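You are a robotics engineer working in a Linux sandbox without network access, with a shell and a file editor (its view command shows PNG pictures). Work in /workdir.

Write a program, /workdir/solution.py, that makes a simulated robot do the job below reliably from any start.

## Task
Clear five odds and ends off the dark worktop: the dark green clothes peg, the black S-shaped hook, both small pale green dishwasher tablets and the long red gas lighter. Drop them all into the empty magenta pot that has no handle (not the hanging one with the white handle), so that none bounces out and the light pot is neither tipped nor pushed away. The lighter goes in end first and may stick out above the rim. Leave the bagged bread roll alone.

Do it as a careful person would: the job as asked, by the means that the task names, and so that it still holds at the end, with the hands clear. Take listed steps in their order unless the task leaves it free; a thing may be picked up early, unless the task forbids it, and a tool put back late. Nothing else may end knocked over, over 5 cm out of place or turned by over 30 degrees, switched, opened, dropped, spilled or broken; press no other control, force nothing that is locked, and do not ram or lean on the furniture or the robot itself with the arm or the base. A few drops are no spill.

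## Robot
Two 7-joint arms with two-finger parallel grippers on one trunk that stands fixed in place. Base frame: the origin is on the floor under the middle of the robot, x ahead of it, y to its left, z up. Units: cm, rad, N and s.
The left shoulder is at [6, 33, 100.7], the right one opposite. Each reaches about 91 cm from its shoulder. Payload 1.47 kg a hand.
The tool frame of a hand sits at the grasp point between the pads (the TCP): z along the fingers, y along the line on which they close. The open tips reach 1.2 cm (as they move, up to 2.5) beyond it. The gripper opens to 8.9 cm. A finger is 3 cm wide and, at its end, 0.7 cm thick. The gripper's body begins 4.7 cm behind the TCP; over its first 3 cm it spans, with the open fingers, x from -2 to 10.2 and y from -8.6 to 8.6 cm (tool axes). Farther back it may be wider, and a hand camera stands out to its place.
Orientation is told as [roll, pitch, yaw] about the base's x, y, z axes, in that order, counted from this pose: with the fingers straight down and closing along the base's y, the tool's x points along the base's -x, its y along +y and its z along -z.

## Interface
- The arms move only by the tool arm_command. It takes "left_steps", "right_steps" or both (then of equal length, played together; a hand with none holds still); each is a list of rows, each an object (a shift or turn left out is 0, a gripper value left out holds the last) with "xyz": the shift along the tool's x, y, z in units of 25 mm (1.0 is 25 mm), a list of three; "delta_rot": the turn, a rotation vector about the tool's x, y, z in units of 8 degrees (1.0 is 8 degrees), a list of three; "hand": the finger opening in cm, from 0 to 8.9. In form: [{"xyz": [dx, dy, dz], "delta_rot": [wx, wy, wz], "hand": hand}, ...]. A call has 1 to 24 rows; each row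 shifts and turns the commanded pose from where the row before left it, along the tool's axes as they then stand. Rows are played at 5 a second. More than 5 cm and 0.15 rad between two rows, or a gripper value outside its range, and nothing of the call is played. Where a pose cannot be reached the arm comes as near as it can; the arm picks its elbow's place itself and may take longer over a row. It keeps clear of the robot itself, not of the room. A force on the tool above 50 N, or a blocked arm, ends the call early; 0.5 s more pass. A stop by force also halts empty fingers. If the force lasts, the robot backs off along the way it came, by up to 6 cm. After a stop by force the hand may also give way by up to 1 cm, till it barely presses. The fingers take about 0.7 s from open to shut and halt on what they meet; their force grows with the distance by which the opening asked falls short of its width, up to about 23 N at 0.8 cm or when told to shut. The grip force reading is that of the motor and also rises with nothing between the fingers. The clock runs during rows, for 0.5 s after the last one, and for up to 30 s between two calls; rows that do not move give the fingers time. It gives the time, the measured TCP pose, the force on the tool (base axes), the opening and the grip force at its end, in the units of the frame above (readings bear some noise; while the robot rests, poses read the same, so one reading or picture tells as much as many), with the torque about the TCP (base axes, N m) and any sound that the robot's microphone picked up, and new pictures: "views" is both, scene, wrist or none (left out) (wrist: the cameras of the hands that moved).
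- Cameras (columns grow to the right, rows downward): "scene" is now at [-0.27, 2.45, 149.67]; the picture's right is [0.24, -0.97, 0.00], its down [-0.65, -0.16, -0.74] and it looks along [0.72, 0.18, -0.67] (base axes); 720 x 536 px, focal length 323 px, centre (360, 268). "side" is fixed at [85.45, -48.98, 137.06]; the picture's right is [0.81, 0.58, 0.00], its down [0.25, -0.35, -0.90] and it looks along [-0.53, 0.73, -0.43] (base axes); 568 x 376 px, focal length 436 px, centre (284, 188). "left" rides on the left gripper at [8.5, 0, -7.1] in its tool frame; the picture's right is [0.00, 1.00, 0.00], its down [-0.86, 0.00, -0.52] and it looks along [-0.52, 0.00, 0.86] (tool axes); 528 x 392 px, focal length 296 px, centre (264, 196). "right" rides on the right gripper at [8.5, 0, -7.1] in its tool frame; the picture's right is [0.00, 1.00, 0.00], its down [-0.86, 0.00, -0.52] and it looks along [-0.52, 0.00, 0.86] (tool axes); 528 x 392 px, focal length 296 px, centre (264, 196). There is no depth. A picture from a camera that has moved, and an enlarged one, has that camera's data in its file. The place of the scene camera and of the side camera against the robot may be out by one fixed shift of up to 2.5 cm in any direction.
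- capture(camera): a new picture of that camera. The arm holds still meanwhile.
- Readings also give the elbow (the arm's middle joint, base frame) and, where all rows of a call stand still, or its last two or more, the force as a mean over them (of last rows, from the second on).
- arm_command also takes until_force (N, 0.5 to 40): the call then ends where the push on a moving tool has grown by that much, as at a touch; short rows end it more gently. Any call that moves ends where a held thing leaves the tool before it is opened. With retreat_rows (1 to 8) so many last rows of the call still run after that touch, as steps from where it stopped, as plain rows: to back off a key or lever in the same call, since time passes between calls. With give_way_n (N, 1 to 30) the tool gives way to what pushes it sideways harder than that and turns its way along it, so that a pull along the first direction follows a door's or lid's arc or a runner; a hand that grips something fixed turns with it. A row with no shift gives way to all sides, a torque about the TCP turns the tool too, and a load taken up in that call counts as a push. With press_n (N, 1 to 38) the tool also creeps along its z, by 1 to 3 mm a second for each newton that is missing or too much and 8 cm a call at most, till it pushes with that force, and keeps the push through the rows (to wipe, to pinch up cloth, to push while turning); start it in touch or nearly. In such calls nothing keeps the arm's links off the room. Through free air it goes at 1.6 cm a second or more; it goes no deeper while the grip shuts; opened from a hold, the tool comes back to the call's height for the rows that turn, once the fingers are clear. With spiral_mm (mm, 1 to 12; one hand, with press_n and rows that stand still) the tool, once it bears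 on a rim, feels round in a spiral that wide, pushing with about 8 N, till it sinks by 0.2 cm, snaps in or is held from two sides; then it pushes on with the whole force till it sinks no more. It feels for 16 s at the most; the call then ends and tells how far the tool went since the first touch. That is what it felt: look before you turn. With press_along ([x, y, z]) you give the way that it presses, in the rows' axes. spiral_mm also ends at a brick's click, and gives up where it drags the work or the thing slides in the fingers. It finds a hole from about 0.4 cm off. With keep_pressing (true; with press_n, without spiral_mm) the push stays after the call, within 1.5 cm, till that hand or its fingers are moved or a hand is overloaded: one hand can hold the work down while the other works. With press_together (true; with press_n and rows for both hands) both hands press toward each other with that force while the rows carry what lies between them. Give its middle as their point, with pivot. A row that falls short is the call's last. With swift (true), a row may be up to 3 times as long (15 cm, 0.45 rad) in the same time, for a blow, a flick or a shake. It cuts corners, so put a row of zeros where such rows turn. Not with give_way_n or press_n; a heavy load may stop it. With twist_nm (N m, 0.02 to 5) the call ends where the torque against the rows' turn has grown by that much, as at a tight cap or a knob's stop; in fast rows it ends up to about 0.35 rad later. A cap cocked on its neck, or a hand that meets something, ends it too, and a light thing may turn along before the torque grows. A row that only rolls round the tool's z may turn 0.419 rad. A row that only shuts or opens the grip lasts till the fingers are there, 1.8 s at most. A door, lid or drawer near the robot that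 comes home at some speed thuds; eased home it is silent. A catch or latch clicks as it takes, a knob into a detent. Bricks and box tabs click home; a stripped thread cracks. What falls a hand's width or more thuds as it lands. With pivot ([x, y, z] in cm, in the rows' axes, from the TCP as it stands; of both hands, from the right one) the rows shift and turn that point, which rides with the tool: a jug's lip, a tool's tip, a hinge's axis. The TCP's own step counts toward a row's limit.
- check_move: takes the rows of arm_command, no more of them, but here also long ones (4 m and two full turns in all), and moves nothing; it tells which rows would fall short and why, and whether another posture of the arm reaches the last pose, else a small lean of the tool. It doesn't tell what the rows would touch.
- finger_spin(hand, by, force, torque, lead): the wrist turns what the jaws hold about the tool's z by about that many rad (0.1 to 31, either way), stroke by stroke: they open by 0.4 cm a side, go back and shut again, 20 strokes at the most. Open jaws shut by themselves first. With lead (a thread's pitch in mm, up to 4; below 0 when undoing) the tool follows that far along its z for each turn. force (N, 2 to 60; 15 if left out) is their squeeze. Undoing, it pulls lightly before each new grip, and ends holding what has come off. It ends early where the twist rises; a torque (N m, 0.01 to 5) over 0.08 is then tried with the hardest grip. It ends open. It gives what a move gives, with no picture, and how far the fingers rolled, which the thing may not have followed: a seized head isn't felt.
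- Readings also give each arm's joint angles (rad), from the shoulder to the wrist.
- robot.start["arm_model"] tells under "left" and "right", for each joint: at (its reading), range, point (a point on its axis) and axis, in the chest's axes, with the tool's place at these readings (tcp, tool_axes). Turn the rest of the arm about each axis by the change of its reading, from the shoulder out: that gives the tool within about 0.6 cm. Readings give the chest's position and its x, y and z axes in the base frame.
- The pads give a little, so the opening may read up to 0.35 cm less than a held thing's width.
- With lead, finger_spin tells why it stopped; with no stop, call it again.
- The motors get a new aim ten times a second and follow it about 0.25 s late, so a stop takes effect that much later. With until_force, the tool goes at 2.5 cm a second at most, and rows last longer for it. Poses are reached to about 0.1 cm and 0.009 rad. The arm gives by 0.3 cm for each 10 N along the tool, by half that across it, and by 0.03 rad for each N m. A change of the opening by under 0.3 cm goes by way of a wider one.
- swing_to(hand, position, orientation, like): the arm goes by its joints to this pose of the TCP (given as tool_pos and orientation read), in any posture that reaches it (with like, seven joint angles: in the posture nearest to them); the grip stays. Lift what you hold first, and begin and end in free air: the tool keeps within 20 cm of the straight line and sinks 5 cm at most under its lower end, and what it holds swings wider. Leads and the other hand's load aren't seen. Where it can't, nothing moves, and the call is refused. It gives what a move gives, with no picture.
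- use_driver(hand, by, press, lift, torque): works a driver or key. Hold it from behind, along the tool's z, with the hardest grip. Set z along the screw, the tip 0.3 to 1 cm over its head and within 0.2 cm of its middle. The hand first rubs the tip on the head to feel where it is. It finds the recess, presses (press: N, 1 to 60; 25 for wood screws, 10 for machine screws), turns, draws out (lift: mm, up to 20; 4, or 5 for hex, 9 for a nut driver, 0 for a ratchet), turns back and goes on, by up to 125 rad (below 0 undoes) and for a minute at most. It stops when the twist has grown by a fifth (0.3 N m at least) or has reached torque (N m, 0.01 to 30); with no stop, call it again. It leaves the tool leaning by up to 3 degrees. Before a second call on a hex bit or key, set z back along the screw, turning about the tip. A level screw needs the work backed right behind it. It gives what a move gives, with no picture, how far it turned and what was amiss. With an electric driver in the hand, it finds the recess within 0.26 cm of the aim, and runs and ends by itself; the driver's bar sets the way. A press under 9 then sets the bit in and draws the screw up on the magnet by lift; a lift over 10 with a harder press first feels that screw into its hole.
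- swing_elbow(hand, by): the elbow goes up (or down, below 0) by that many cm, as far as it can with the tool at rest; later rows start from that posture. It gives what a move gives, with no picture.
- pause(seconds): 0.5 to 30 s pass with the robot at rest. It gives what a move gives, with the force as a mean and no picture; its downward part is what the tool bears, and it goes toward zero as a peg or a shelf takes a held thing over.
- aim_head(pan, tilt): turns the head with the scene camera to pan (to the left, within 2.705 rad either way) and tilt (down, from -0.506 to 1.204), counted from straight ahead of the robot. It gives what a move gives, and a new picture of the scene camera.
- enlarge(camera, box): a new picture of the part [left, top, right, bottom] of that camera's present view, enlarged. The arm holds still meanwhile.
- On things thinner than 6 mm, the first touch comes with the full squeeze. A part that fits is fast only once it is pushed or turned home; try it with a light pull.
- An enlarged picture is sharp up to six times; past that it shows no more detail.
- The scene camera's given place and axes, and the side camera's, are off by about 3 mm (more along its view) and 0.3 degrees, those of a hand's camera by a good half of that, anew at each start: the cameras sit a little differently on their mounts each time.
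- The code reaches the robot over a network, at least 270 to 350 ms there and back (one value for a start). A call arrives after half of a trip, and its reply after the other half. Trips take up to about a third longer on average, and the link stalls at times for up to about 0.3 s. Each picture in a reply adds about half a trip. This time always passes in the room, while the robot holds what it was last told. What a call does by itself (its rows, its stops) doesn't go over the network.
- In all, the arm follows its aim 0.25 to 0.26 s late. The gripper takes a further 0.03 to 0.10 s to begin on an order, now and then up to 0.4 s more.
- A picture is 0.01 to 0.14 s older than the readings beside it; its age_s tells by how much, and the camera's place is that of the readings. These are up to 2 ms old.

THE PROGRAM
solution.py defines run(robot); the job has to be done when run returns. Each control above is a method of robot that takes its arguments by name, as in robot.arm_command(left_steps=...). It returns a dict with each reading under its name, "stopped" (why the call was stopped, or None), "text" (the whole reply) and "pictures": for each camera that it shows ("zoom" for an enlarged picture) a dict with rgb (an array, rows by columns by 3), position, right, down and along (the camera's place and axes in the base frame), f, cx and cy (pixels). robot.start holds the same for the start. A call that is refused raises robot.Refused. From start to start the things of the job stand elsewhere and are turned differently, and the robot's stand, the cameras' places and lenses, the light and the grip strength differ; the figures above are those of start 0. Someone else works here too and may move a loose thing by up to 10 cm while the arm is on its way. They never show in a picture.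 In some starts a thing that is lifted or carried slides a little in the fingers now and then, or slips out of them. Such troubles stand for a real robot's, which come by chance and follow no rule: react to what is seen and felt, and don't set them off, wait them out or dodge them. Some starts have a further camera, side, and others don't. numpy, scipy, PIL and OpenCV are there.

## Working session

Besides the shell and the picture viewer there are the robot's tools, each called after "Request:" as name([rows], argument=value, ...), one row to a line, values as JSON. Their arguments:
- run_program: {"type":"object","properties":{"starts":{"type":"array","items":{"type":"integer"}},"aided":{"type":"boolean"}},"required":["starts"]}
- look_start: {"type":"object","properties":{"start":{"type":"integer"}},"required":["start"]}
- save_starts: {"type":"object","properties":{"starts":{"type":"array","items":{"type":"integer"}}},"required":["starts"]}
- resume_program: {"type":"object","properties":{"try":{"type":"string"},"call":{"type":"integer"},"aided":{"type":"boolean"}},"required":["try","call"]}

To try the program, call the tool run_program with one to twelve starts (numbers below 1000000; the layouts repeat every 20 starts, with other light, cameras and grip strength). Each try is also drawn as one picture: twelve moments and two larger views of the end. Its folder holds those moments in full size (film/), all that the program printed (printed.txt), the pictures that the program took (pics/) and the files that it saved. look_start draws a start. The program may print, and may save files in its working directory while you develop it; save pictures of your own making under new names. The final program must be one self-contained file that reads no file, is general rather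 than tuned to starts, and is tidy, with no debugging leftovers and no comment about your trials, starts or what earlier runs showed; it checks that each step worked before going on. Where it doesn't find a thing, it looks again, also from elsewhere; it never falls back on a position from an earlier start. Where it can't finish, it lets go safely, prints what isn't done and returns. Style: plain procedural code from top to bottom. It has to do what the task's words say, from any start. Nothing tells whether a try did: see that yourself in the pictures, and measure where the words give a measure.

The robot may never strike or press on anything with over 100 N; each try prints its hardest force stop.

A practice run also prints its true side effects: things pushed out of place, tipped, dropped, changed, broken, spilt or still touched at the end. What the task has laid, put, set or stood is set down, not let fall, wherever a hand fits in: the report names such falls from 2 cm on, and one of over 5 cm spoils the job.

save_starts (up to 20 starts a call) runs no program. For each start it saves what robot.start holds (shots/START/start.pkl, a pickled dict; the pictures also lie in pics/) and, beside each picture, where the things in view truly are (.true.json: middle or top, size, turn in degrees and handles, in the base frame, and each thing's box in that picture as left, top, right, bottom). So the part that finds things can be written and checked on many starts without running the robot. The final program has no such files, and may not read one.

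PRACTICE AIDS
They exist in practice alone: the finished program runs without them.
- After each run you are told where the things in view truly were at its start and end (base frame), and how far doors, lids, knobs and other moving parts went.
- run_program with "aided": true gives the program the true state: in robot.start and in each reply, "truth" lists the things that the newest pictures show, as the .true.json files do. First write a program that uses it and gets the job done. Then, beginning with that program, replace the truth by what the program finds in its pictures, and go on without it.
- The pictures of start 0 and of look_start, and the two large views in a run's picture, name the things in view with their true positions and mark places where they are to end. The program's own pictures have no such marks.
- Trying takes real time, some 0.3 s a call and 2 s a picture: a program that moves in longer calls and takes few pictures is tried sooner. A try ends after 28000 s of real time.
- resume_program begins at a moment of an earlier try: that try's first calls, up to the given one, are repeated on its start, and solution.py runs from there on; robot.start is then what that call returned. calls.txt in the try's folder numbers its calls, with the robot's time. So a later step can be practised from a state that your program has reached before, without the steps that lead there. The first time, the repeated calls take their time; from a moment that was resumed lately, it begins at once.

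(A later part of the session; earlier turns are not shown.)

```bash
        if error_of(pooled, seen) < 1.2:
            return pooled
    fresh = fit_resting(job, kind, seen)
    clear = sum((~outline["cut"]).sum() for outline in seen)
    return fresh if fresh["error"] < 1.3 and clear > 14 else None


def track_pot(job, views):
    seen = main_outlines(views, "pot")
    pot = relocate(job, "pot", job["pot"], seen) if seen else None
    for outline in seen if pot is None else []:
        pot = pot or relocate(job, "pot", job["pot"], [outline])
    job["pot"], job["pot_seen"] = pot or job["pot"], pot is not None


def lighter_in_pot(job, seen):
    """The lighter leaning in the pot, either end down, if that matches the outlines."""
    guesses = []
    for flip, toward, yaw in itertools.product((0, np.pi), np.arange(0, 6.2, 0.52), (0, 0.8, 1.6, 2.4)):
        axes = turn(toward * UP) @ turn([0, 0.3, 0]) @ turn(yaw * UP) @ turn([flip, 0, 0])
        end = job["pot"]["at"] + 0.6 * UP
        guesses.append({"kind": "lighter", "at": end - (flip > 0) * LIGHTER_LENGTH * axes[:, 2], "axes": axes})
    guesses.sort(key=lambda guess: error_of(guess, seen))
    lighter = min((fit_loose(guess, seen, 2, 0.4) for guess in guesses[:6]), key=lambda thing: thing["error"])
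    ends = lighter["at"] + np.array([[0], [LIGHTER_LENGTH]]) * lighter["axes"][:, 2] - job["pot"]["at"]
    low = ends[ends[:, 2].argmin()]
    print("   in pot?", round(lighter["error"], 2), ends.tolist())  # DEBUG
    return lighter if lighter["error"] < 1.6 and np.hypot(*low[:2]) < POT_RIM and low[2] < 6 else None


def track_lighter(job, views):
    """Follow the lighter, which may stand or lie on the worktop or lean in the pot; there it has no "rest"."""
    old = next((thing for thing in job["things"] if thing["kind"] == "lighter"), None)
    seen = main_outlines(views, "lighter")
    new = relocate(job, "lighter", old, seen) if seen else None
    if new is not None and distance(obstacles({**job, "things": []}), balls_of(new)[:, :3]).min() <= 0:
        new = None
    if new is None and seen and job["dropped"].count("lighter"):
        new = lighter_in_pot(job, seen)
    if new is not None or old is not None and in_sight(job, views[0], points_of(old).mean(0), old) and not seen:
        job["things"] = [thing for thing in job["things"] if thing is not old] + ([{**new, "fresh": True}] if new else [])


def track_small(job, view, kind):
    """Take in the sightings of a kind; earlier ones stand where the view can't show them."""
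    found = find_hook(job, view) if kind == "hook" else find_solids(job, view, kind)
    hidden = [old for old in job["things"] if old["kind"] == kind and not in_clear_view(job, view, old)
              and all(np.linalg.norm(new["at"] - old["at"]) > 2.5 for new in found)]
    kept = ([{**new, "fresh": True} for new in found] + hidden)[:WANTED.count(kind)]
    job["things"] = [thing for thing in job["things"] if thing["kind"] != kind] + kept


def in_clear_view(job, view, thing):
    points = points_of(thing)
    return all(in_sight(job, view, point + 0.3 * UP) for point in points[::len(points) // 8])


def look(job, views=None):
    """Bring the map of the worktop up to date. What these views show is marked fresh."""
    views = views or photograph(job)
    for thing in job["things"]:
        thing["fresh"] = False
    track_pot(job, views)
    track_lighter(job, views)
    for kind in ("peg", "hook", "tablet"):
        track_small(job, views[0], kind)
    show(job, views)  # DEBUG
    return views


def go_over(job, spot):
    """Bring the right camera over a spot of the worktop."""
    if job["reply"]["right_finger_gap"] > OPEN - 1 or True:
        option = reachable(job, view_options(job, spot))
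    return option is not None and move(job, option["way"])


def loose_things(job):
    """The things that are still on the worktop, in the order of the task."""
    return sorted((thing for thing in job["things"] if "rest" in thing), key=lambda thing: WANTED.index(thing["kind"]))


def unaccounted(job):
    """The kinds that are neither known to be on the worktop nor in the pot."""
    known = [thing["kind"] for thing in job["things"]] + [kind for kind in job["dropped"] if kind != "lighter"]
    return [kind for i, kind in enumerate(WANTED) if WANTED[:i + 1].count(kind) > known.count(kind)]


def search(job):
    """Look from more and more places till everything is accounted for."""
    spots = [job["pot"]["at"] + [x, y, 0] for x, y in ((-8, 8), (6, -9), (-8, -12), (7, 6))]
    spots += [job["corner"] + [x, y, 0] for x, y in ((10, 0), (8, 20), (8, 36), (30, 4), (6, -18))]
    for spot in spots:
        if unaccounted(job) and go_over(job, spot):
            look(job)


def look_into_pot(job):
    """Look from straight above the pot. Gives the area of its floor that has changed since last time."""
    for _ in range(3):
        spot = job["pot"]["at"]
        go_over(job, spot)
        view = look(job)[0]
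        if job["pot_seen"] and np.linalg.norm(job["pot"]["at"] - spot) < 3:
            before, job["floor"] = job["floor"], bare_floor(job, view)
            return 0.15 ** 2 * morph((before > 0) != (job["floor"] > 0), cv2.MORPH_OPEN, 1).sum()
    return 0


def find_workplace(job):
    """Find the pot, the height of the worktop and its edges. True if they were found."""
    def place(numbers):
        return {"kind": "pot", "rest": 0, "at": numbers, "axes": np.eye(3)}

    views, job["corner"] = [], job["shoulder"] - 15 * UP
    for shift in (None, (-8, -12), (-14, -16), (-14, -4)):
        if shift:
            go_over(job, job["pot"]["at"] + [*shift, 0])
        views = photograph(job) + views
        seen = main_outlines(views[:2], "pot")
        if not seen:
            return False
        guess = seen[-1]["view"]["position"] + 45 * sight_line(seen[-1]["view"], seen[-1]["middle"])
        job["pot"] = fit(place, guess, 100, seen)
        # Till the edges are seen, the kitchen is taken to be as near to the pot as it can be.
        job["corner"] = job["pot"]["at"] - [19, 19, 0]
        corner = find_corner(job, views[:-2:2]) if shift else None
        print("pot", job["pot"]["at"], job["pot"]["error"], "corner", corner, job.get("dbg"))  # DEBUG
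        if corner is not None and job["pot"]["error"] < 1.3:
            job["corner"] = corner
            look(job)
            return True
    return False


# ---------------------------------------------------------------- the job

def same_thing(job, thing):
    """The thing as the map has it now, or None."""
    alike = [other for other in loose_things(job) if other["kind"] == thing["kind"]]
    return min(alike, key=lambda other: np.linalg.norm(other["at"] - thing["at"]), default=None)


def apart(a, b):
    """How far a thing has moved between two sightings."""
    return np.linalg.norm(points_of(a).mean(0) - points_of(b).mean(0))


def approach(job, thing, grasp):
    """Bring the open fingers in line with a thing, and follow it if it has been moved.

    Gives the thing and its grasp as last seen, or None.
    """
    for _ in range(5):
        set_gap(job, grasp["gap"])
        if not move(job, grasp["way"]):
            return None
        look(job)
        planned, thing = thing, same_thing(job, thing)
        grasp = thing and reachable(job, grasp_options(job, thing))
        print("  at hover", thing and (thing["fresh"], round(apart(thing, planned), 2)), grasp and (grasp["pose"], grasp["gap"], round(grasp["clear"], 2)))  # DEBUG
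        if not grasp:
            return None
        if strides(job["aim"], grasp["hover"]) < 2 and apart(thing, planned) < 1.5:
            set_gap(job, grasp["gap"])
            return (thing, grasp) if move(job, grasp["way"], pace=2) else None
    return None


def lower_to_worktop(job, grasp):
    """Feel for the worktop with the finger tips and stop just above it."""
    if not move(job, [backed(grasp["pose"], 1.2)], pace=0.5, until_force=4):
        return False
    if move(job, [grasp["pose"], shifted(grasp["pose"], -0.9 * UP)], pace=0.2, until_force=3):
        return False
    rise = 0.2 + tip_reach(grasp["width"]) - tip_reach(grasp["gap"])
    if job["pose"][2] + rise > grasp["pose"][2] + 0.7:
        return False
    return move(job, [np.array([*grasp["pose"][:2], job["pose"][2] + rise, *grasp["pose"][3:]])])


def pick_up(job, thing, grasp):
    """Take a thing off the worktop. Gives it in the tool's frame, or None with the hand open and drawn back."""
    found = approach(job, thing, grasp)
    if found is None:
        return None
    thing, grasp = found
    standing = thing["kind"] == "lighter" and thing["rest"] == 0
    there = move(job, [backed(grasp["pose"], 4.5)], pace=2)
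    if there and standing:
        look(job)
        now = same_thing(job, thing)
        there = now is not None and apart(now, thing) < 0.7 and move(job, [grasp["pose"]], pace=1.5)
    elif there:
        there = lower_to_worktop(job, grasp)
    if there and 0.45 < set_gap(job, 0) < grasp["gap"] - 0.2:
        held = in_hand(job, thing)
        job["things"] = [other for other in job["things"] if other["kind"] != thing["kind"] or apart(other, thing) > 1]
        if move(job, [backed(job["aim"], 2.5)], pace=1.5) or job["reply"]["right_finger_gap"] > 0.45:
            return {**held, "way_out": grasp["hover"]}
    set_gap(job, grasp["gap"])
    move(job, [backed(job["aim"], 1), grasp["hover"]], pace=2)
    return None


def holding(job):
    return job["reply"]["right_finger_gap"] > 0.2 and "no longer" not in str(job["reply"]["stopped"])


def carry_to_pot(job, held, options):
    """Carry a thing over the pot, and follow the pot if it has been moved. `options` plans for a held thing.

    Gives the thing as it is then held and the option whose hover is reached, or None.
    """
    option = reachable(job, options(held), balls_of(held))
    if option is None:
        move(job, [held["way_out"]], pace=2)
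        option = reachable(job, options(held), balls_of(held))
    for _ in range(5):
        if option is None:
            return None
        move(job, option["way"], pace=2.5)
        if not holding(job):
            return None
        views, planned = photograph(job), job["pot"]["at"]
        track_pot(job, views)
        seen = main_outlines(views, "lighter")
        if held["kind"] == "lighter" and seen:
            fitted = fit_loose(in_room(job, held), seen, 0.6, 0.12)
            print("   held", round(fitted["error"], 2), fitted["at"] - in_room(job, held)["at"], fitted["axes"][:, 2])  # DEBUG
            held = in_hand(job, fitted) if fitted["error"] < 1.6 else held
        show(job, views, in_room(job, held))  # DEBUG
        option = reachable(job, options(held), balls_of(held))
        print("  over pot", job["pot_seen"], option and (option["pose"], round(option["clear"], 2)))  # DEBUG
        if option and strides(job["aim"], option["hover"]) < 2 and np.linalg.norm(job["pot"]["at"] - planned) < 1.5:
            move(job, option["way"], pace=2)
            return (held, option) if holding(job) else None
    return None


def drop_in_pot(job, held):
    """Let a small thing go inside the mouth of the pot."""
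    gap = job["reply"]["right_finger_gap"] + 1.2
    found = carry_to_pot(job, held, lambda held: drop_options(job, held, gap))
    if found is None:
        return False
    move(job, [found[1]["pose"]], pace=1.5)
    set_gap(job, gap)
    move(job, [found[1]["hover"]], pace=2)
    return True


def stand_in_pot(job, held):
    """Stand the lighter on the floor of the pot, between the other things, and let it lean on the wall."""
    gap = job["reply"]["right_finger_gap"] + 2.0
    for number, spot in enumerate(standing_spots(job)):
        found = carry_to_pot(job, held, lambda held: stand_options(job, held, gap, spot))
        if not holding(job):
            return False
        if found is None:
            continue
        held, option = found
        move(job, [shifted(option["pose"], 5.5 * UP)], pace=1.5)
        move(job, [shifted(option["pose"], -0.5 * UP)], pace=0.3, until_force=2)
        height = job["pose"][2] - option["pose"][2]
        print("  spot", spot, "height", height)  # DEBUG
        body_first = -held["at"] @ held["axes"][:, 2] < LIGHTER_LENGTH / 2
        if height < (4 if body_first else 0.9 + 0.5 * number):
            set_gap(job, gap)
            job["robot"].pause(seconds=0.7)
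            move(job, [backed(job["aim"], 3), shifted(backed(job["aim"], 7), 3 * UP)], pace=1.5)
            return True
        move(job, [option["hover"]], pace=2)
    return False


def let_go_safely(job, held):
    """Set what the hand may still hold down on the worktop."""
    print("LET GO")  # DEBUG
    set_gap(job, job["reply"]["right_finger_gap"] + 2.5)


def clear_worktop(job):
    """Bring the things into the pot one by one, looking anew after each try."""
    search(job)
    look_into_pot(job)
    for _ in range(16):
        if not loose_things(job):
            search(job)
        plans = ((thing, reachable(job, grasp_options(job, thing))) for thing in loose_things(job))
        thing, grasp = next((plan for plan in plans if plan[1]), (None, None))
        if thing is None:
            return
        print("==", thing["kind"], thing["at"], grasp["pose"], grasp["gap"], round(grasp["clear"], 2))  # DEBUG
        held = pick_up(job, thing, grasp)
        if held is None:
            go_over(job, thing["at"] * [1, 1, 0] + job["corner"] * UP)
            look(job)
            continue
        deliver = stand_in_pot if held["kind"] == "lighter" else drop_in_pot
        if deliver(job, held):
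            job["dropped"].append(held["kind"])
        else:
            let_go_safely(job, held)
        change = look_into_pot(job)
        print("  change", change, job["dropped"])  # DEBUG


def run(robot):
    start = robot.start
    job = {"robot": robot, "model": start["arm_model"], "chest": np.array(start["chest position"]),
           "things": [], "dropped": [], "left_arm": [], "floor": np.zeros(POT_FLOOR.shape[:2])}
    job["shoulder"] = job["chest"] + job["model"]["right"]["point"][0]
    note(job, start)
    park_left_arm(job)
    if not find_workplace(job):
        print("Not done: the pot and the edges of the worktop were not found.")
        return
    clear_worktop(job)
    go_over(job, job["corner"] + [4, 0, 0])
    left = [thing["kind"] for thing in loose_things(job)]
    if left or unaccounted(job):
        say("Not done: still on the worktop:", left, "not found:", unaccounted(job))
    else:
        say("Done: all five things are in the pot.")
EOF
cat > parts/x_dbg.py <<'EOF'


import builtins as _b, pickle as _p
np.set_printoptions(precision=2,suppress=True,linewidth=200)
say=_b.print
_n=[0]
def print(*a):
    with open('log.txt','a') as f: _b.print(*a,file=f)
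def dump(job,views):
    _n[0]+=1
    keep={k:job[k] for k in ('corner','dropped','aim','pose','joints','model','chest','shoulder','left_arm') if k in job}
    keep['reply']={k:v for k,v in job['reply'].items() if k not in('pictures','text')}
    slim=lambda t:{k:v for k,v in t.items() if k!='seen'}
    keep['things']=[slim(t) for t in job['things']];keep['pot']=slim(job['pot']) if 'pot' in job else None
    keep['pics']=[{k:v[k] for k in ('rgb','position','right','down','along','f','cx','cy')} for v in views]
    _p.dump(keep,open('look%03d.pkl'%_n[0],'wb'))
def show(job,views,held=None):
    print(' look%d'%_n[0],'pot',job['pot']['at'],job['pot_seen'],round(job['pot']['error'],2),' | '.join('%s%s r%s %s y%d e%.2f'%(t['kind'][:3],'*' if t.get('fresh') else '',t.get('rest'),t['at'][:2].round(1),np.degrees(np.arctan2(t['axes'][1,0],t['axes'][0,0])),t['error']) for t in job['things']))
    ims=[]
    for v in views:
        im=(255*(v['rgb'][:,:,::-1]/255)**.7).astype('u1').copy()
        for t in job['things']+[job['pot']]+([held] if held else []):
            px=np.clip(project(v,points_of(t))[0],-5000,5000)
            cv2.polylines(im,[np.round(px[:17]).astype('i4') if t['kind']=='hook' else cv2.convexHull(np.round(px).astype('i4'))],t['kind']!='hook',(255,255,255) if t.get('fresh',True) else (0,200,255),1)
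        ims.append(im)
    cv2.putText(ims[0],str(_n[0]),(5,25),0,.8,(0,255,255),2)
    cv2.imwrite('look%03d.jpg'%_n[0],np.hstack(ims))
EOF
cat > build.sh <<'EOF'
#!/bin/bash
cd /workdir && cat parts/[1-6]_*.py parts/x_dbg.py $@ > solution.py && python3 -m py_compile solution.py && wc -l solution.py
EOF
chmod +x build.sh; ./build.sh
cat > seetest2.py <<'EOF'
from seetest import *
exec(offline.build(['parts/1_head.py','parts/2_arm.py','parts/3_see.py','parts/4_plan.py']))
for d in sorted(glob.glob('runs/009*')):
    s=int(d.split('start')[-1]);T=true(s);g=lambda n:[x for k,x,y in T if k==n][0]
    hk=g('hook');job={'corner':np.array([hk[0]-4.4,hk[1]-15.3,86.5]),'pot':{'at':np.array([*g('pot')[:2],86.5])},'things':[],'left_arm':[]}
    for f in sorted(glob.glob(d+'/pics/*_right.png'))[-3:]:
        t0=time.time();p=load(f);job['reply']=fake(p,'right',8.9);v=develop(job,p)
        th=find_solids(job,v,'peg')+find_solids(job,v,'tablet');t1=time.time();th+=find_hook(job,v)
        print(s,f[-13:-10],'%.1f %.1f'%(t1-t0,time.time()-t1),' | '.join(err({'clear':0,'wire':t.get('dark',0),**t},T).replace(' c0','') for t in th))
EOF
python3 seetest2.py
```

```text
1219 solution.py
20 007 0.4 1.9 peg r0 d0.32 a0 e0.24 | tab r0 d0.29 a-1 e0.19 | tab r0 d0.40 a1 e0.33 | hoo r0 d0.51 a0 e0.03 w0.36
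20 008 0.2 1.8 tab r0 d0.30 a0 e0.18 | hoo r0 d0.48 a-1 e0.00 w0.35
20 009 0.4 1.9 peg r0 d0.24 a0 e0.26 | tab r0 d0.17 a0 e0.26 | tab r0 d0.18 a0 e0.30 | hoo r0 d0.39 a-1 e0.00 w0.35
23 007 0.4 1.8 peg r0 d0.16 a0 e0.21 | tab r0 d0.03 a0 e0.25 | tab r0 d0.03 a0 e0.30 | hoo r0 d0.18 a0 e0.00 w0.34
23 008 0.4 1.6 peg r0 d0.12 a0 e0.26 | tab r0 d0.10 a0 e0.20 | tab r0 d0.12 a-1 e0.22 | hoo r0 d0.25 a0 e0.03 w0.31
23 009 0.2 1.2 peg r0 d0.21 a2 e0.27 | tab r0 d0.13 a0 e0.30 | hoo r0 d0.18 a-1 e0.00 w0.33
25 007 0.3 1.2 peg r0 d0.14 a0 e0.21 | tab r0 d0.27 a1 e0.19 | tab r0 d0.13 a-1 e0.30 | hoo r0 d0.39 a-1 e0.00 w0.35
25 008 0.2 1.2 peg r0 d0.17 a0 e0.20 | tab r0 d0.21 a0 e0.24 | hoo r0 d0.37 a0 e0.03 w0.33
25 009 0.3 1.2 peg r0 d0.23 a0 e0.34 | tab r0 d0.24 a0 e0.21 | tab r0 d0.32 a0 e0.63 | hoo r0 d0.40 a-1 e0.00 w0.34
27 007 0.4 1.3 peg r0 d0.05 a0 e0.24 | tab r0 d0.09 a2 e0.28 | tab r0 d0.03 a0 e0.32 | hoo r0 d0.31 a0 e0.00 w0.35
27 008 0.1 1.3 tab r0 d0.02 a1 e0.21 | hoo r0 d0.41 a0 e0.00 w0.33
27 009 0.2 1.3 peg r0 d0.15 a-1 e0.29 | tab r0 d0.03 a0 e0.38 | hoo r0 d0.38 a-1 e0.03 w0.33
28 007 0.3 1.5 peg r0 d0.14 a1 e0.40 | tab r0 d0.27 a0 e0.28 | tab r0 d0.14 a-4 e0.45 | hoo r0 d0.30 a0 e0.00 w0.34
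28 008 0.2 1.8 peg r0 d0.11 a178 e0.31 | tab r0 d0.15 a0 e0.21 | hoo r0 d0.36 a0 e0.03 w0.31
28 009 0.3 1.7 tab r0 d0.21 a1 e0.14 | tab r0 d0.22 a-1 e0.27 | hoo r0 d0.23 a0 e0.00 w0.34
31 007 0.4 1.2 peg r0 d0.13 a0 e0.27 | tab r0 d0.10 a-3 e0.29 | tab r0 d0.13 a0 e0.29 | hoo r0 d0.15 a0 e0.03 w0.35
31 008 0.3 1.6 peg r0 d0.12 a0 e0.23 | tab r0 d0.11 a0 e0.18 | tab r0 d0.08 a0 e0.26 | hoo r0 d0.28 a0 e0.00 w0.34
31 009 0.3 1.6 peg r0 d0.07 a1 e0.19 | tab r0 d0.15 a-3 e0.30 | hoo r0 d0.19 a0 e0.00 w0.34
33 007 0.3 1.4 peg r0 d0.24 a0 e0.20 | tab r0 d0.19 a0 e0.18 | tab r0 d0.43 a1 e0.19 | hoo r0 d0.10 a0 e0.00 w0.35
33 008 0.2 1.5 tab r0 d0.23 a-1 e0.21 | hoo r0 d0.30 a0 e0.03 w0.34
33 009 0.4 1.6 peg r0 d0.09 a1 e0.44 | tab r0 d0.22 a-1 e0.32 | tab r0 d0.16 a1 e0.32 | hoo r0 d0.12 a0 e0.00 w0.36
36 007 0.4 1.3 peg r0 d0.25 a0 e0.25 | tab r0 d0.08 a-3 e0.20 | tab r0 d0.04 a0 e0.28 | hoo r0 d0.32 a0 e0.00 w0.34
36 008 0.2 1.6 peg r0 d0.25 a179 e0.44 | tab r0 d0.17 a3 e0.22 | hoo r0 d0.44 a0 e0.00 w0.34
36 009 0.4 1.5 peg r0 d0.35 a2 e0.58 | tab r0 d0.01 a2 e0.19 | tab r2 d1.09 a0 e0.62 | hoo r0 d0.38 a-1 e0.00 w0.34
37 007 0.2 1.5 tab r0 d0.04 a-1 e0.20 | tab r0 d0.17 a-1 e0.23 | hoo r0 d0.36 a0 e0.03 w0.34
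37 008 0.4 1.2 peg r0 d0.28 a0 e0.17 | tab r0 d0.22 a0 e0.17 | tab r0 d0.37 a7 e0.79 | hoo r0 d0.48 a0 e0.00 w0.34
37 009 0.3 1.3 peg r0 d0.21 a0 e0.17 | tab r0 d0.08 a0 e0.17 | tab r0 d0.16 a1 e0.22 | hoo r0 d0.40 a0 e0.00 w0.35
38 007 0.2 1.6 peg r0 d0.05 a0 e0.38 | tab r0 d0.25 a0 e0.14 | hoo r0 d0.41 a0 e0.00 w0.36
38 008 0.4 1.6 peg r0 d0.23 a0 e0.34 | tab r0 d0.22 a0 e0.25 | tab r0 d0.32 a1 e0.30 | hoo r0 d0.58 a0 e0.00 w0.35
38 009 0.3 1.4 tab r0 d0.23 a0 e0.39 | tab r0 d0.30 a0 e0.48 | hoo r0 d0.43 a-1 e0.12 w0.31
```

```bash
cd /workdir && cat build.sh && cat parts/1_head.py parts/2_arm.py
```

```text
#!/bin/bash
cd /workdir && cat parts/[1-6]_*.py parts/x_dbg.py $@ > solution.py && python3 -m py_compile solution.py && wc -l solution.py
"""Clear a peg, an S-hook, two dishwasher tablets and a gas lighter into the magenta pot.

The right arm does the work; the left one is drawn back. Lengths are in cm and angles in rad.
A pose is [x, y, z, yaw, lean about x, lean about y]; its yaw is not wrapped, so that it also
tells on which side of its stop the last joint is.
"""
import itertools
from functools import partial

import cv2
import numpy as np
from scipy.ndimage import distance_transform_edt, map_coordinates
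from scipy.optimize import least_squares
from scipy.spatial.transform import Rotation

UP = np.array([0.0, 0.0, 1.0])
FINGERS_DOWN = np.diag([-1.0, 1.0, -1.0])
OPEN = 8.9
ARM_SPAN = 63.3                 # shoulder to wrist centre, a little short of stretched
POT_HEIGHT, POT_RIM, POT_FOOT = 11.5, 5.25, 3.95
LIGHTER_LENGTH, LIGHTER_HOLD = 19.9, 16.0
POT_FLOOR = np.stack(np.meshgrid(*[np.arange(-4.5, 4.55, 0.15)] * 2, [0.3], indexing="ij"), -1)[:, :, 0]

# The kitchen round the work as boxes (low corner, high corner), measured from the point where the
# front edge of the worktop meets the line of the sink's left edge. That point is found by sight.
FITTINGS = np.array([
    [[12.3, 31.8, 12.5], [15.1, 40.0, 20.0]],       # handle of the paddle board
    [[11.3, 38.6, 6.0], [17.7, 66.0, 26.5]],        # boards in their holder
    [[14.2, 38.0, 0.0], [59.7, 66.0, 45.0]],        # dish rack
    [[15.2, 31.0, 15.5], [25.7, 40.0, 29.0]],       # hanging mug
    [[32.7, 30.5, 12.0], [45.7, 40.0, 28.0]],       # hanging jug
    [[28.7, 34.0, 24.0], [43.7, 40.0, 42.0]],       # gloves
    [[46.7, 28.0, 0.0], [59.7, 40.0, 40.0]],        # cutlery holders
    [[44.2, 13.5, 0.0], [59.7, 28.0, 9.0]],         # bowl with sponges
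    [[44.7, -4.0, 0.0], [59.7, 13.0, 34.0]],        # jar of utensils
    [[42.7, -8.0, 0.0], [53.7, -1.0, 14.0]],        # tap
    [[30.7, -18.0, 7.0], [46.7, -4.0, 15.0]],       # spout
    [[43.7, -6.0, 36.0], [59.7, 10.0, 54.0]],       # hanging pot
    [[21.7, -90.0, 52.0], [59.7, 66.0, 120.0]],     # wall cupboards
    [[55.7, -90.0, 0.0], [73.2, 66.0, 120.0]],      # back wall
    [[-76.8, 65.0, -90.0], [73.2, 82.0, 120.0]],    # side wall
    [[-0.3, 46.5, 0.0], [12.7, 60.0, 5.5]],         # bread roll
])
BOTTLE = np.array([31.9, 22.2, 0.0])

HOOK_WIRE = np.array([
    [0.3, 1.8, 0.8], [1.1, 1.6, 0.5], [1.9, 1.2, 0.3], [2.5, 0.6, 0.2], [2.7, -0.3, 0.2], [2.4, -1.1, 0.3],
    [1.8, -1.7, 0.5], [0.9, -1.8, 0.8], [0.1, -1.4, 0.9], [-0.6, -0.8, 0.8], [-1.3, -0.5, 0.4], [-2.2, -0.4, 0.2],
    [-3.0, -0.3, 0.5], [-3.3, -0.2, 1.4], [-3.1, -0.2, 2.2], [-2.3, -0.2, 2.7], [-1.4, -0.2, 2.7]])
COMPASS = np.array([[np.cos(a), np.sin(a)] for a in np.radians(np.arange(0, 360, 15))])
ROUNDED = np.sign(COMPASS) * np.abs(COMPASS) ** 0.7

# Points that span the coloured part of each thing, in its own frame.
SHAPES = {
    "pot": np.array([[*(r * way), z] for z, r in ((0, 3.5), (0.4, POT_FOOT), (11.6, POT_RIM)) for way in COMPASS]),
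    "lighter": np.array([[a * x, b * y, z] for x, y in ROUNDED for z, a, b in (
        (6.8, 1.4, 1.0), (7.1, 1.75, 1.08), (8.7, 2.12, 1.08), (17.5, 1.15, 1.04), (18.1, 0.6, 0.55))]),
    "tablet": np.array([[x, y, z] for x in (-1.25, 1.25) for y in (-1.75, 1.75) for z in (0.05, 1.4)]),
    "peg": np.array([[x, y, z] for x, z in ((-2.8, 0.2), (-2.8, 2.65), (2.95, 1.3), (2.95, 0.2)) for y in (-0.48, 0.48)]),
    "hook": np.concatenate([HOOK_WIRE, (HOOK_WIRE[1:] + HOOK_WIRE[:-1]) / 2]),
}
# The ways each thing can rest: the turn of its frame, as a rotation vector, and its origin's height.
RESTS = {
    "pot": [((0, 0, 0), 0)],
    "lighter": [((0, 0, 0), 0), ((1.57, 0, 0), 1.15)],
    "tablet": [((0, 0, 0), 0), ((0, 1.57, 0), 1.3), ((1.57, 0, 0), 1.8)],
    "peg": [((0, 0, 0), 0), ((1.57, 0, 0), 0.6)],
    "hook": [((0, 0, 0), 0), ((2.15, -0.2, 0), 2.0), ((0.15, 2.6, 0), 1.7), ((-1.67, -0.77, 0), 1.8)],
}
# Each thing as rods (end, end, radius) in its own frame.
RODS = {
    "peg": [((-2.5, 0, 0.7), (2.5, 0, 0.7), 0.7), ((-2.5, 0, 2.0), (2.5, 0, 0.9), 0.7)],
    "hook": [((-2.2, 0, 1.0), (2.0, 0, 0.6), 1.4)],
    "tablet": [((x, -1.2, 0.7), (x, 1.2, 0.7), 0.8) for x in (-0.6, 0.6)],
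    "lighter": [((0, 0, 0.5), (0, 0, 7), 0.6), ((0, 0, 8), (0, 0, 18.6), 1.3),
                ((-1.0, 0, 8), (-0.2, 0, 17), 1.15), ((1.0, 0, 8), (0.2, 0, 17), 1.15)],
}
# Where a lying thing may be pinched, in its own frame: place, closing line, width, leeway along the pads.
PINCHES = {
    "peg": [((0, 0, 0.7), (0, 1, 0), 1.2, 1.2), ((1.2, 0, 0.8), (0.11, 0, 1), 1.9, 0.4)],
    "tablet": [((0, 0, 0.7), (1, 0, 0), 2.6, 0.7), ((0, 0, 0.7), (0, 1, 0), 3.6, 0.4), ((0, 0, 0.7), (0, 0, 1), 1.4, 0.4)],
    "lighter": [((0, 0, 15.5), (1, 0, 0), 3.0, 0.6), ((0, 0, 7.8), (1, 0, 0), 4.1, 0.2)],
}
WANTED = ["peg", "hook", "tablet", "tablet", "lighter"]

# ---------------------------------------------------------------- poses and the arm

def unit(v):
    return v / np.maximum(np.linalg.norm(v, axis=-1, keepdims=True), 1e-9)


def turn(vector):
    """Rotation matrices for an array of rotation vectors."""
    vector = np.asarray(vector, float)
    return Rotation.from_rotvec(vector.reshape(-1, 3)).as_matrix().reshape(vector.shape[:-1] + (3, 3))


def axes_of(pose):
    """The tool's axes (as columns) at an array of poses."""
    lean = np.concatenate([pose[..., 4:6], np.zeros(pose.shape[:-1] + (1,))], -1)
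    return turn(lean) @ turn(pose[..., 3:4] * UP) @ FINGERS_DOWN


def pose_of(job, position, axes, last_joint=0.0):
    """Poses for TCP positions and tool axes, with the yaw that suits that last joint angle."""
    pivot = np.cross(-UP, axes[..., 2])
    lean = unit(pivot) * np.arccos(np.clip(-axes[..., 2, 2], -1, 1))[..., None]
    level = turn(-lean) @ axes @ FINGERS_DOWN
    yaw = np.arctan2(level[..., 1, 0], level[..., 0, 0])
    out = position - job["shoulder"]
    wanted = np.arctan2(out[..., 1], out[..., 0]) - np.pi - last_joint
    yaw = yaw + 2 * np.pi * np.round((wanted - yaw) / (2 * np.pi))
    return np.concatenate([position, yaw[..., None], lean[..., :2]], -1)


def tool_of(reply, hand):
    """A hand's TCP and tool axes as the readings give them."""
    axes = Rotation.from_euler("xyz", reply[hand + "_orientation"]).as_matrix() @ FINGERS_DOWN
    return np.array(reply[hand + "_tool_pos"]), axes


def shifted(pose, shift):
    return pose + np.concatenate([shift, np.zeros_like(shift)], -1)


def forward(job, joints, hand="right"):
    """TCP, tool axes, joint points and joint axes for rows of joint angles."""
    model = job["model"][hand]
    spin = np.tile(np.eye(3), (len(joints), 1, 1))
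    shift = np.tile(job["chest"], (len(joints), 1))
    points, axes = [], []
    for i in range(7):
        point, axis = np.array(model["point"][i]), unit(np.array(model["axis"][i]))
        points.append(spin @ point + shift)
        axes.append(spin @ axis)
        spin = spin @ turn(axis * (joints[:, i, None] - model["at"][i]))
        shift = points[-1] - spin @ point
    return (spin @ np.array(model["tcp"]) + shift, spin @ np.array(model["tool_axes"]).T,
            np.stack(points, 1), np.stack(axes, 1))


def follow(job, joints, paths):
    """Predict the arm along paths (path, step, pose) from these joint angles.

    Gives the joint angles and joint points at every step, and for each path whether the arm
    follows it smoothly and within its ranges.
    """
    low, high = np.array(job["model"]["right"]["range"]).T
    low, high = low + 0.08, high - 0.08
    low[3] = 0.62
    low, high = np.minimum(low, joints), np.maximum(high, joints)
    now = np.tile(joints, (len(paths), 1))
    aims = axes_of(paths)
    good = np.ones(len(paths), bool)
    trace, links = [], []
    for k in range(paths.shape[1]):
        before = now
        for _ in range(2):
            tcp, axes, points, hinges = forward(job, now)
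            twist = Rotation.from_matrix(aims[:, k] @ axes.transpose(0, 2, 1)).as_rotvec()
            error = np.concatenate([(paths[:, k, :3] - tcp) / 100, twist], 1)
            jac = np.concatenate([np.cross(hinges, tcp[:, None] - points) / 100, hinges], 2)
            gram = jac.transpose(0, 2, 1) @ jac + 1e-6 * np.eye(6)
            now = now + np.clip((jac @ np.linalg.solve(gram, error[..., None]))[..., 0], -0.5, 0.5)
        good &= np.abs(error[:, :3]).max(1) < 0.005
        good &= np.abs(now - before).max(1) < 0.4
        good &= ((now > low - 0.01) & (now < high + 0.01)).all(1)
        trace.append(now)
        links.append(points)
    return np.stack(trace, 1), np.stack(links, 1), good


def wrist_centre(job, poses, axes):
    """Where the wrist centre is when the forearm comes straight from the shoulder."""
    along = axes[..., 2]
    heel = poses[..., :3] - 24.7 * along
    back = job["shoulder"] + 4 * UP - heel
    return heel + 7.6 * unit(back - along * (back * along).sum(-1, keepdims=True))


def within_reach(job, poses):
    wrist = wrist_centre(job, poses, axes_of(poses))
    out = poses[..., :3] - job["shoulder"]
    last_joint = np.arctan2(out[..., 1], out[..., 0]) - np.pi - poses[..., 3]
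    return (np.linalg.norm(wrist - job["shoulder"], axis=-1) < ARM_SPAN) & (np.abs(last_joint) < 2.95)


def tip_reach(gap):
    """How far the finger tips stand beyond the TCP at this opening."""
    return np.sqrt(5.5 ** 2 - (gap / 2 - 0.9) ** 2) - 2.99


def hand_balls(gap):
    """The hand as balls (x, y, z, radius) in the tool frame, the finger plates first."""
    tip, half = tip_reach(gap), gap / 2
    swing = np.arcsin((half - 0.9) / 5.5) + 0.46
    knuckle = np.array([3.3 + 5.0 * np.sin(swing), -9.1 + 5.0 * np.cos(swing)])
    heel = np.array([half + 2.6, tip - 6.1])
    side = [(x, half + 0.35, tip - z, 0.36) for x in (-1.15, -0.4, 0.4, 1.15) for z in (0.35, 1.2, 2.1)]
    side += [(x, half + 0.45, tip - 3.2, 0.5) for x in (-1.0, 0.0, 1.0)]
    side += [(x, half + 1.1, tip - 4.6, 0.75) for x in (-0.9, 0.0, 0.9)]
    side += [(x, half + 1.8, tip - 5.4, 0.75) for x in (-0.7, 0.7)]
    side += [(0, *at, 0.85) for at in (heel, knuckle, (heel + knuckle) / 2, (knuckle + [3.5, -9.1]) / 2)]
    side += [(x, y, -5.9, 1.25) for x in (-1.2, 1.2) for y in (1.2, 3.6)]
    side += [(x, 3.4, z, 1.7) for x, z in ((-1.2, -8), (1.2, -8), (-1.7, -10.5), (1.7, -10.5), (-2, -13), (2, -13))]
    side += [(0, 1.2, -9, 3.1), (0, 1.0, -12.5, 3.8), (0, 4.3, -16, 1.3)]
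    side += [(x, 0.5, z, 1.1) for x, z in ((8.0, -7.2), (9.2, -6.7), (8.7, -8.8), (9.8, -8.1))]
    middle = [(6.8, 0, -10, 0.9), (5, 0, -11.2, 0.9), (0, 0, -16, 4.2), (0, 0, -20, 4.6), (0, 0, -24.5, 5.2)]
    mirrored = [(x, -y, z, r) for x, y, z, r in side]
    return np.array([ball for pair in zip(side, mirrored) for ball in pair] + middle)


PLATE_BALLS = 24
```

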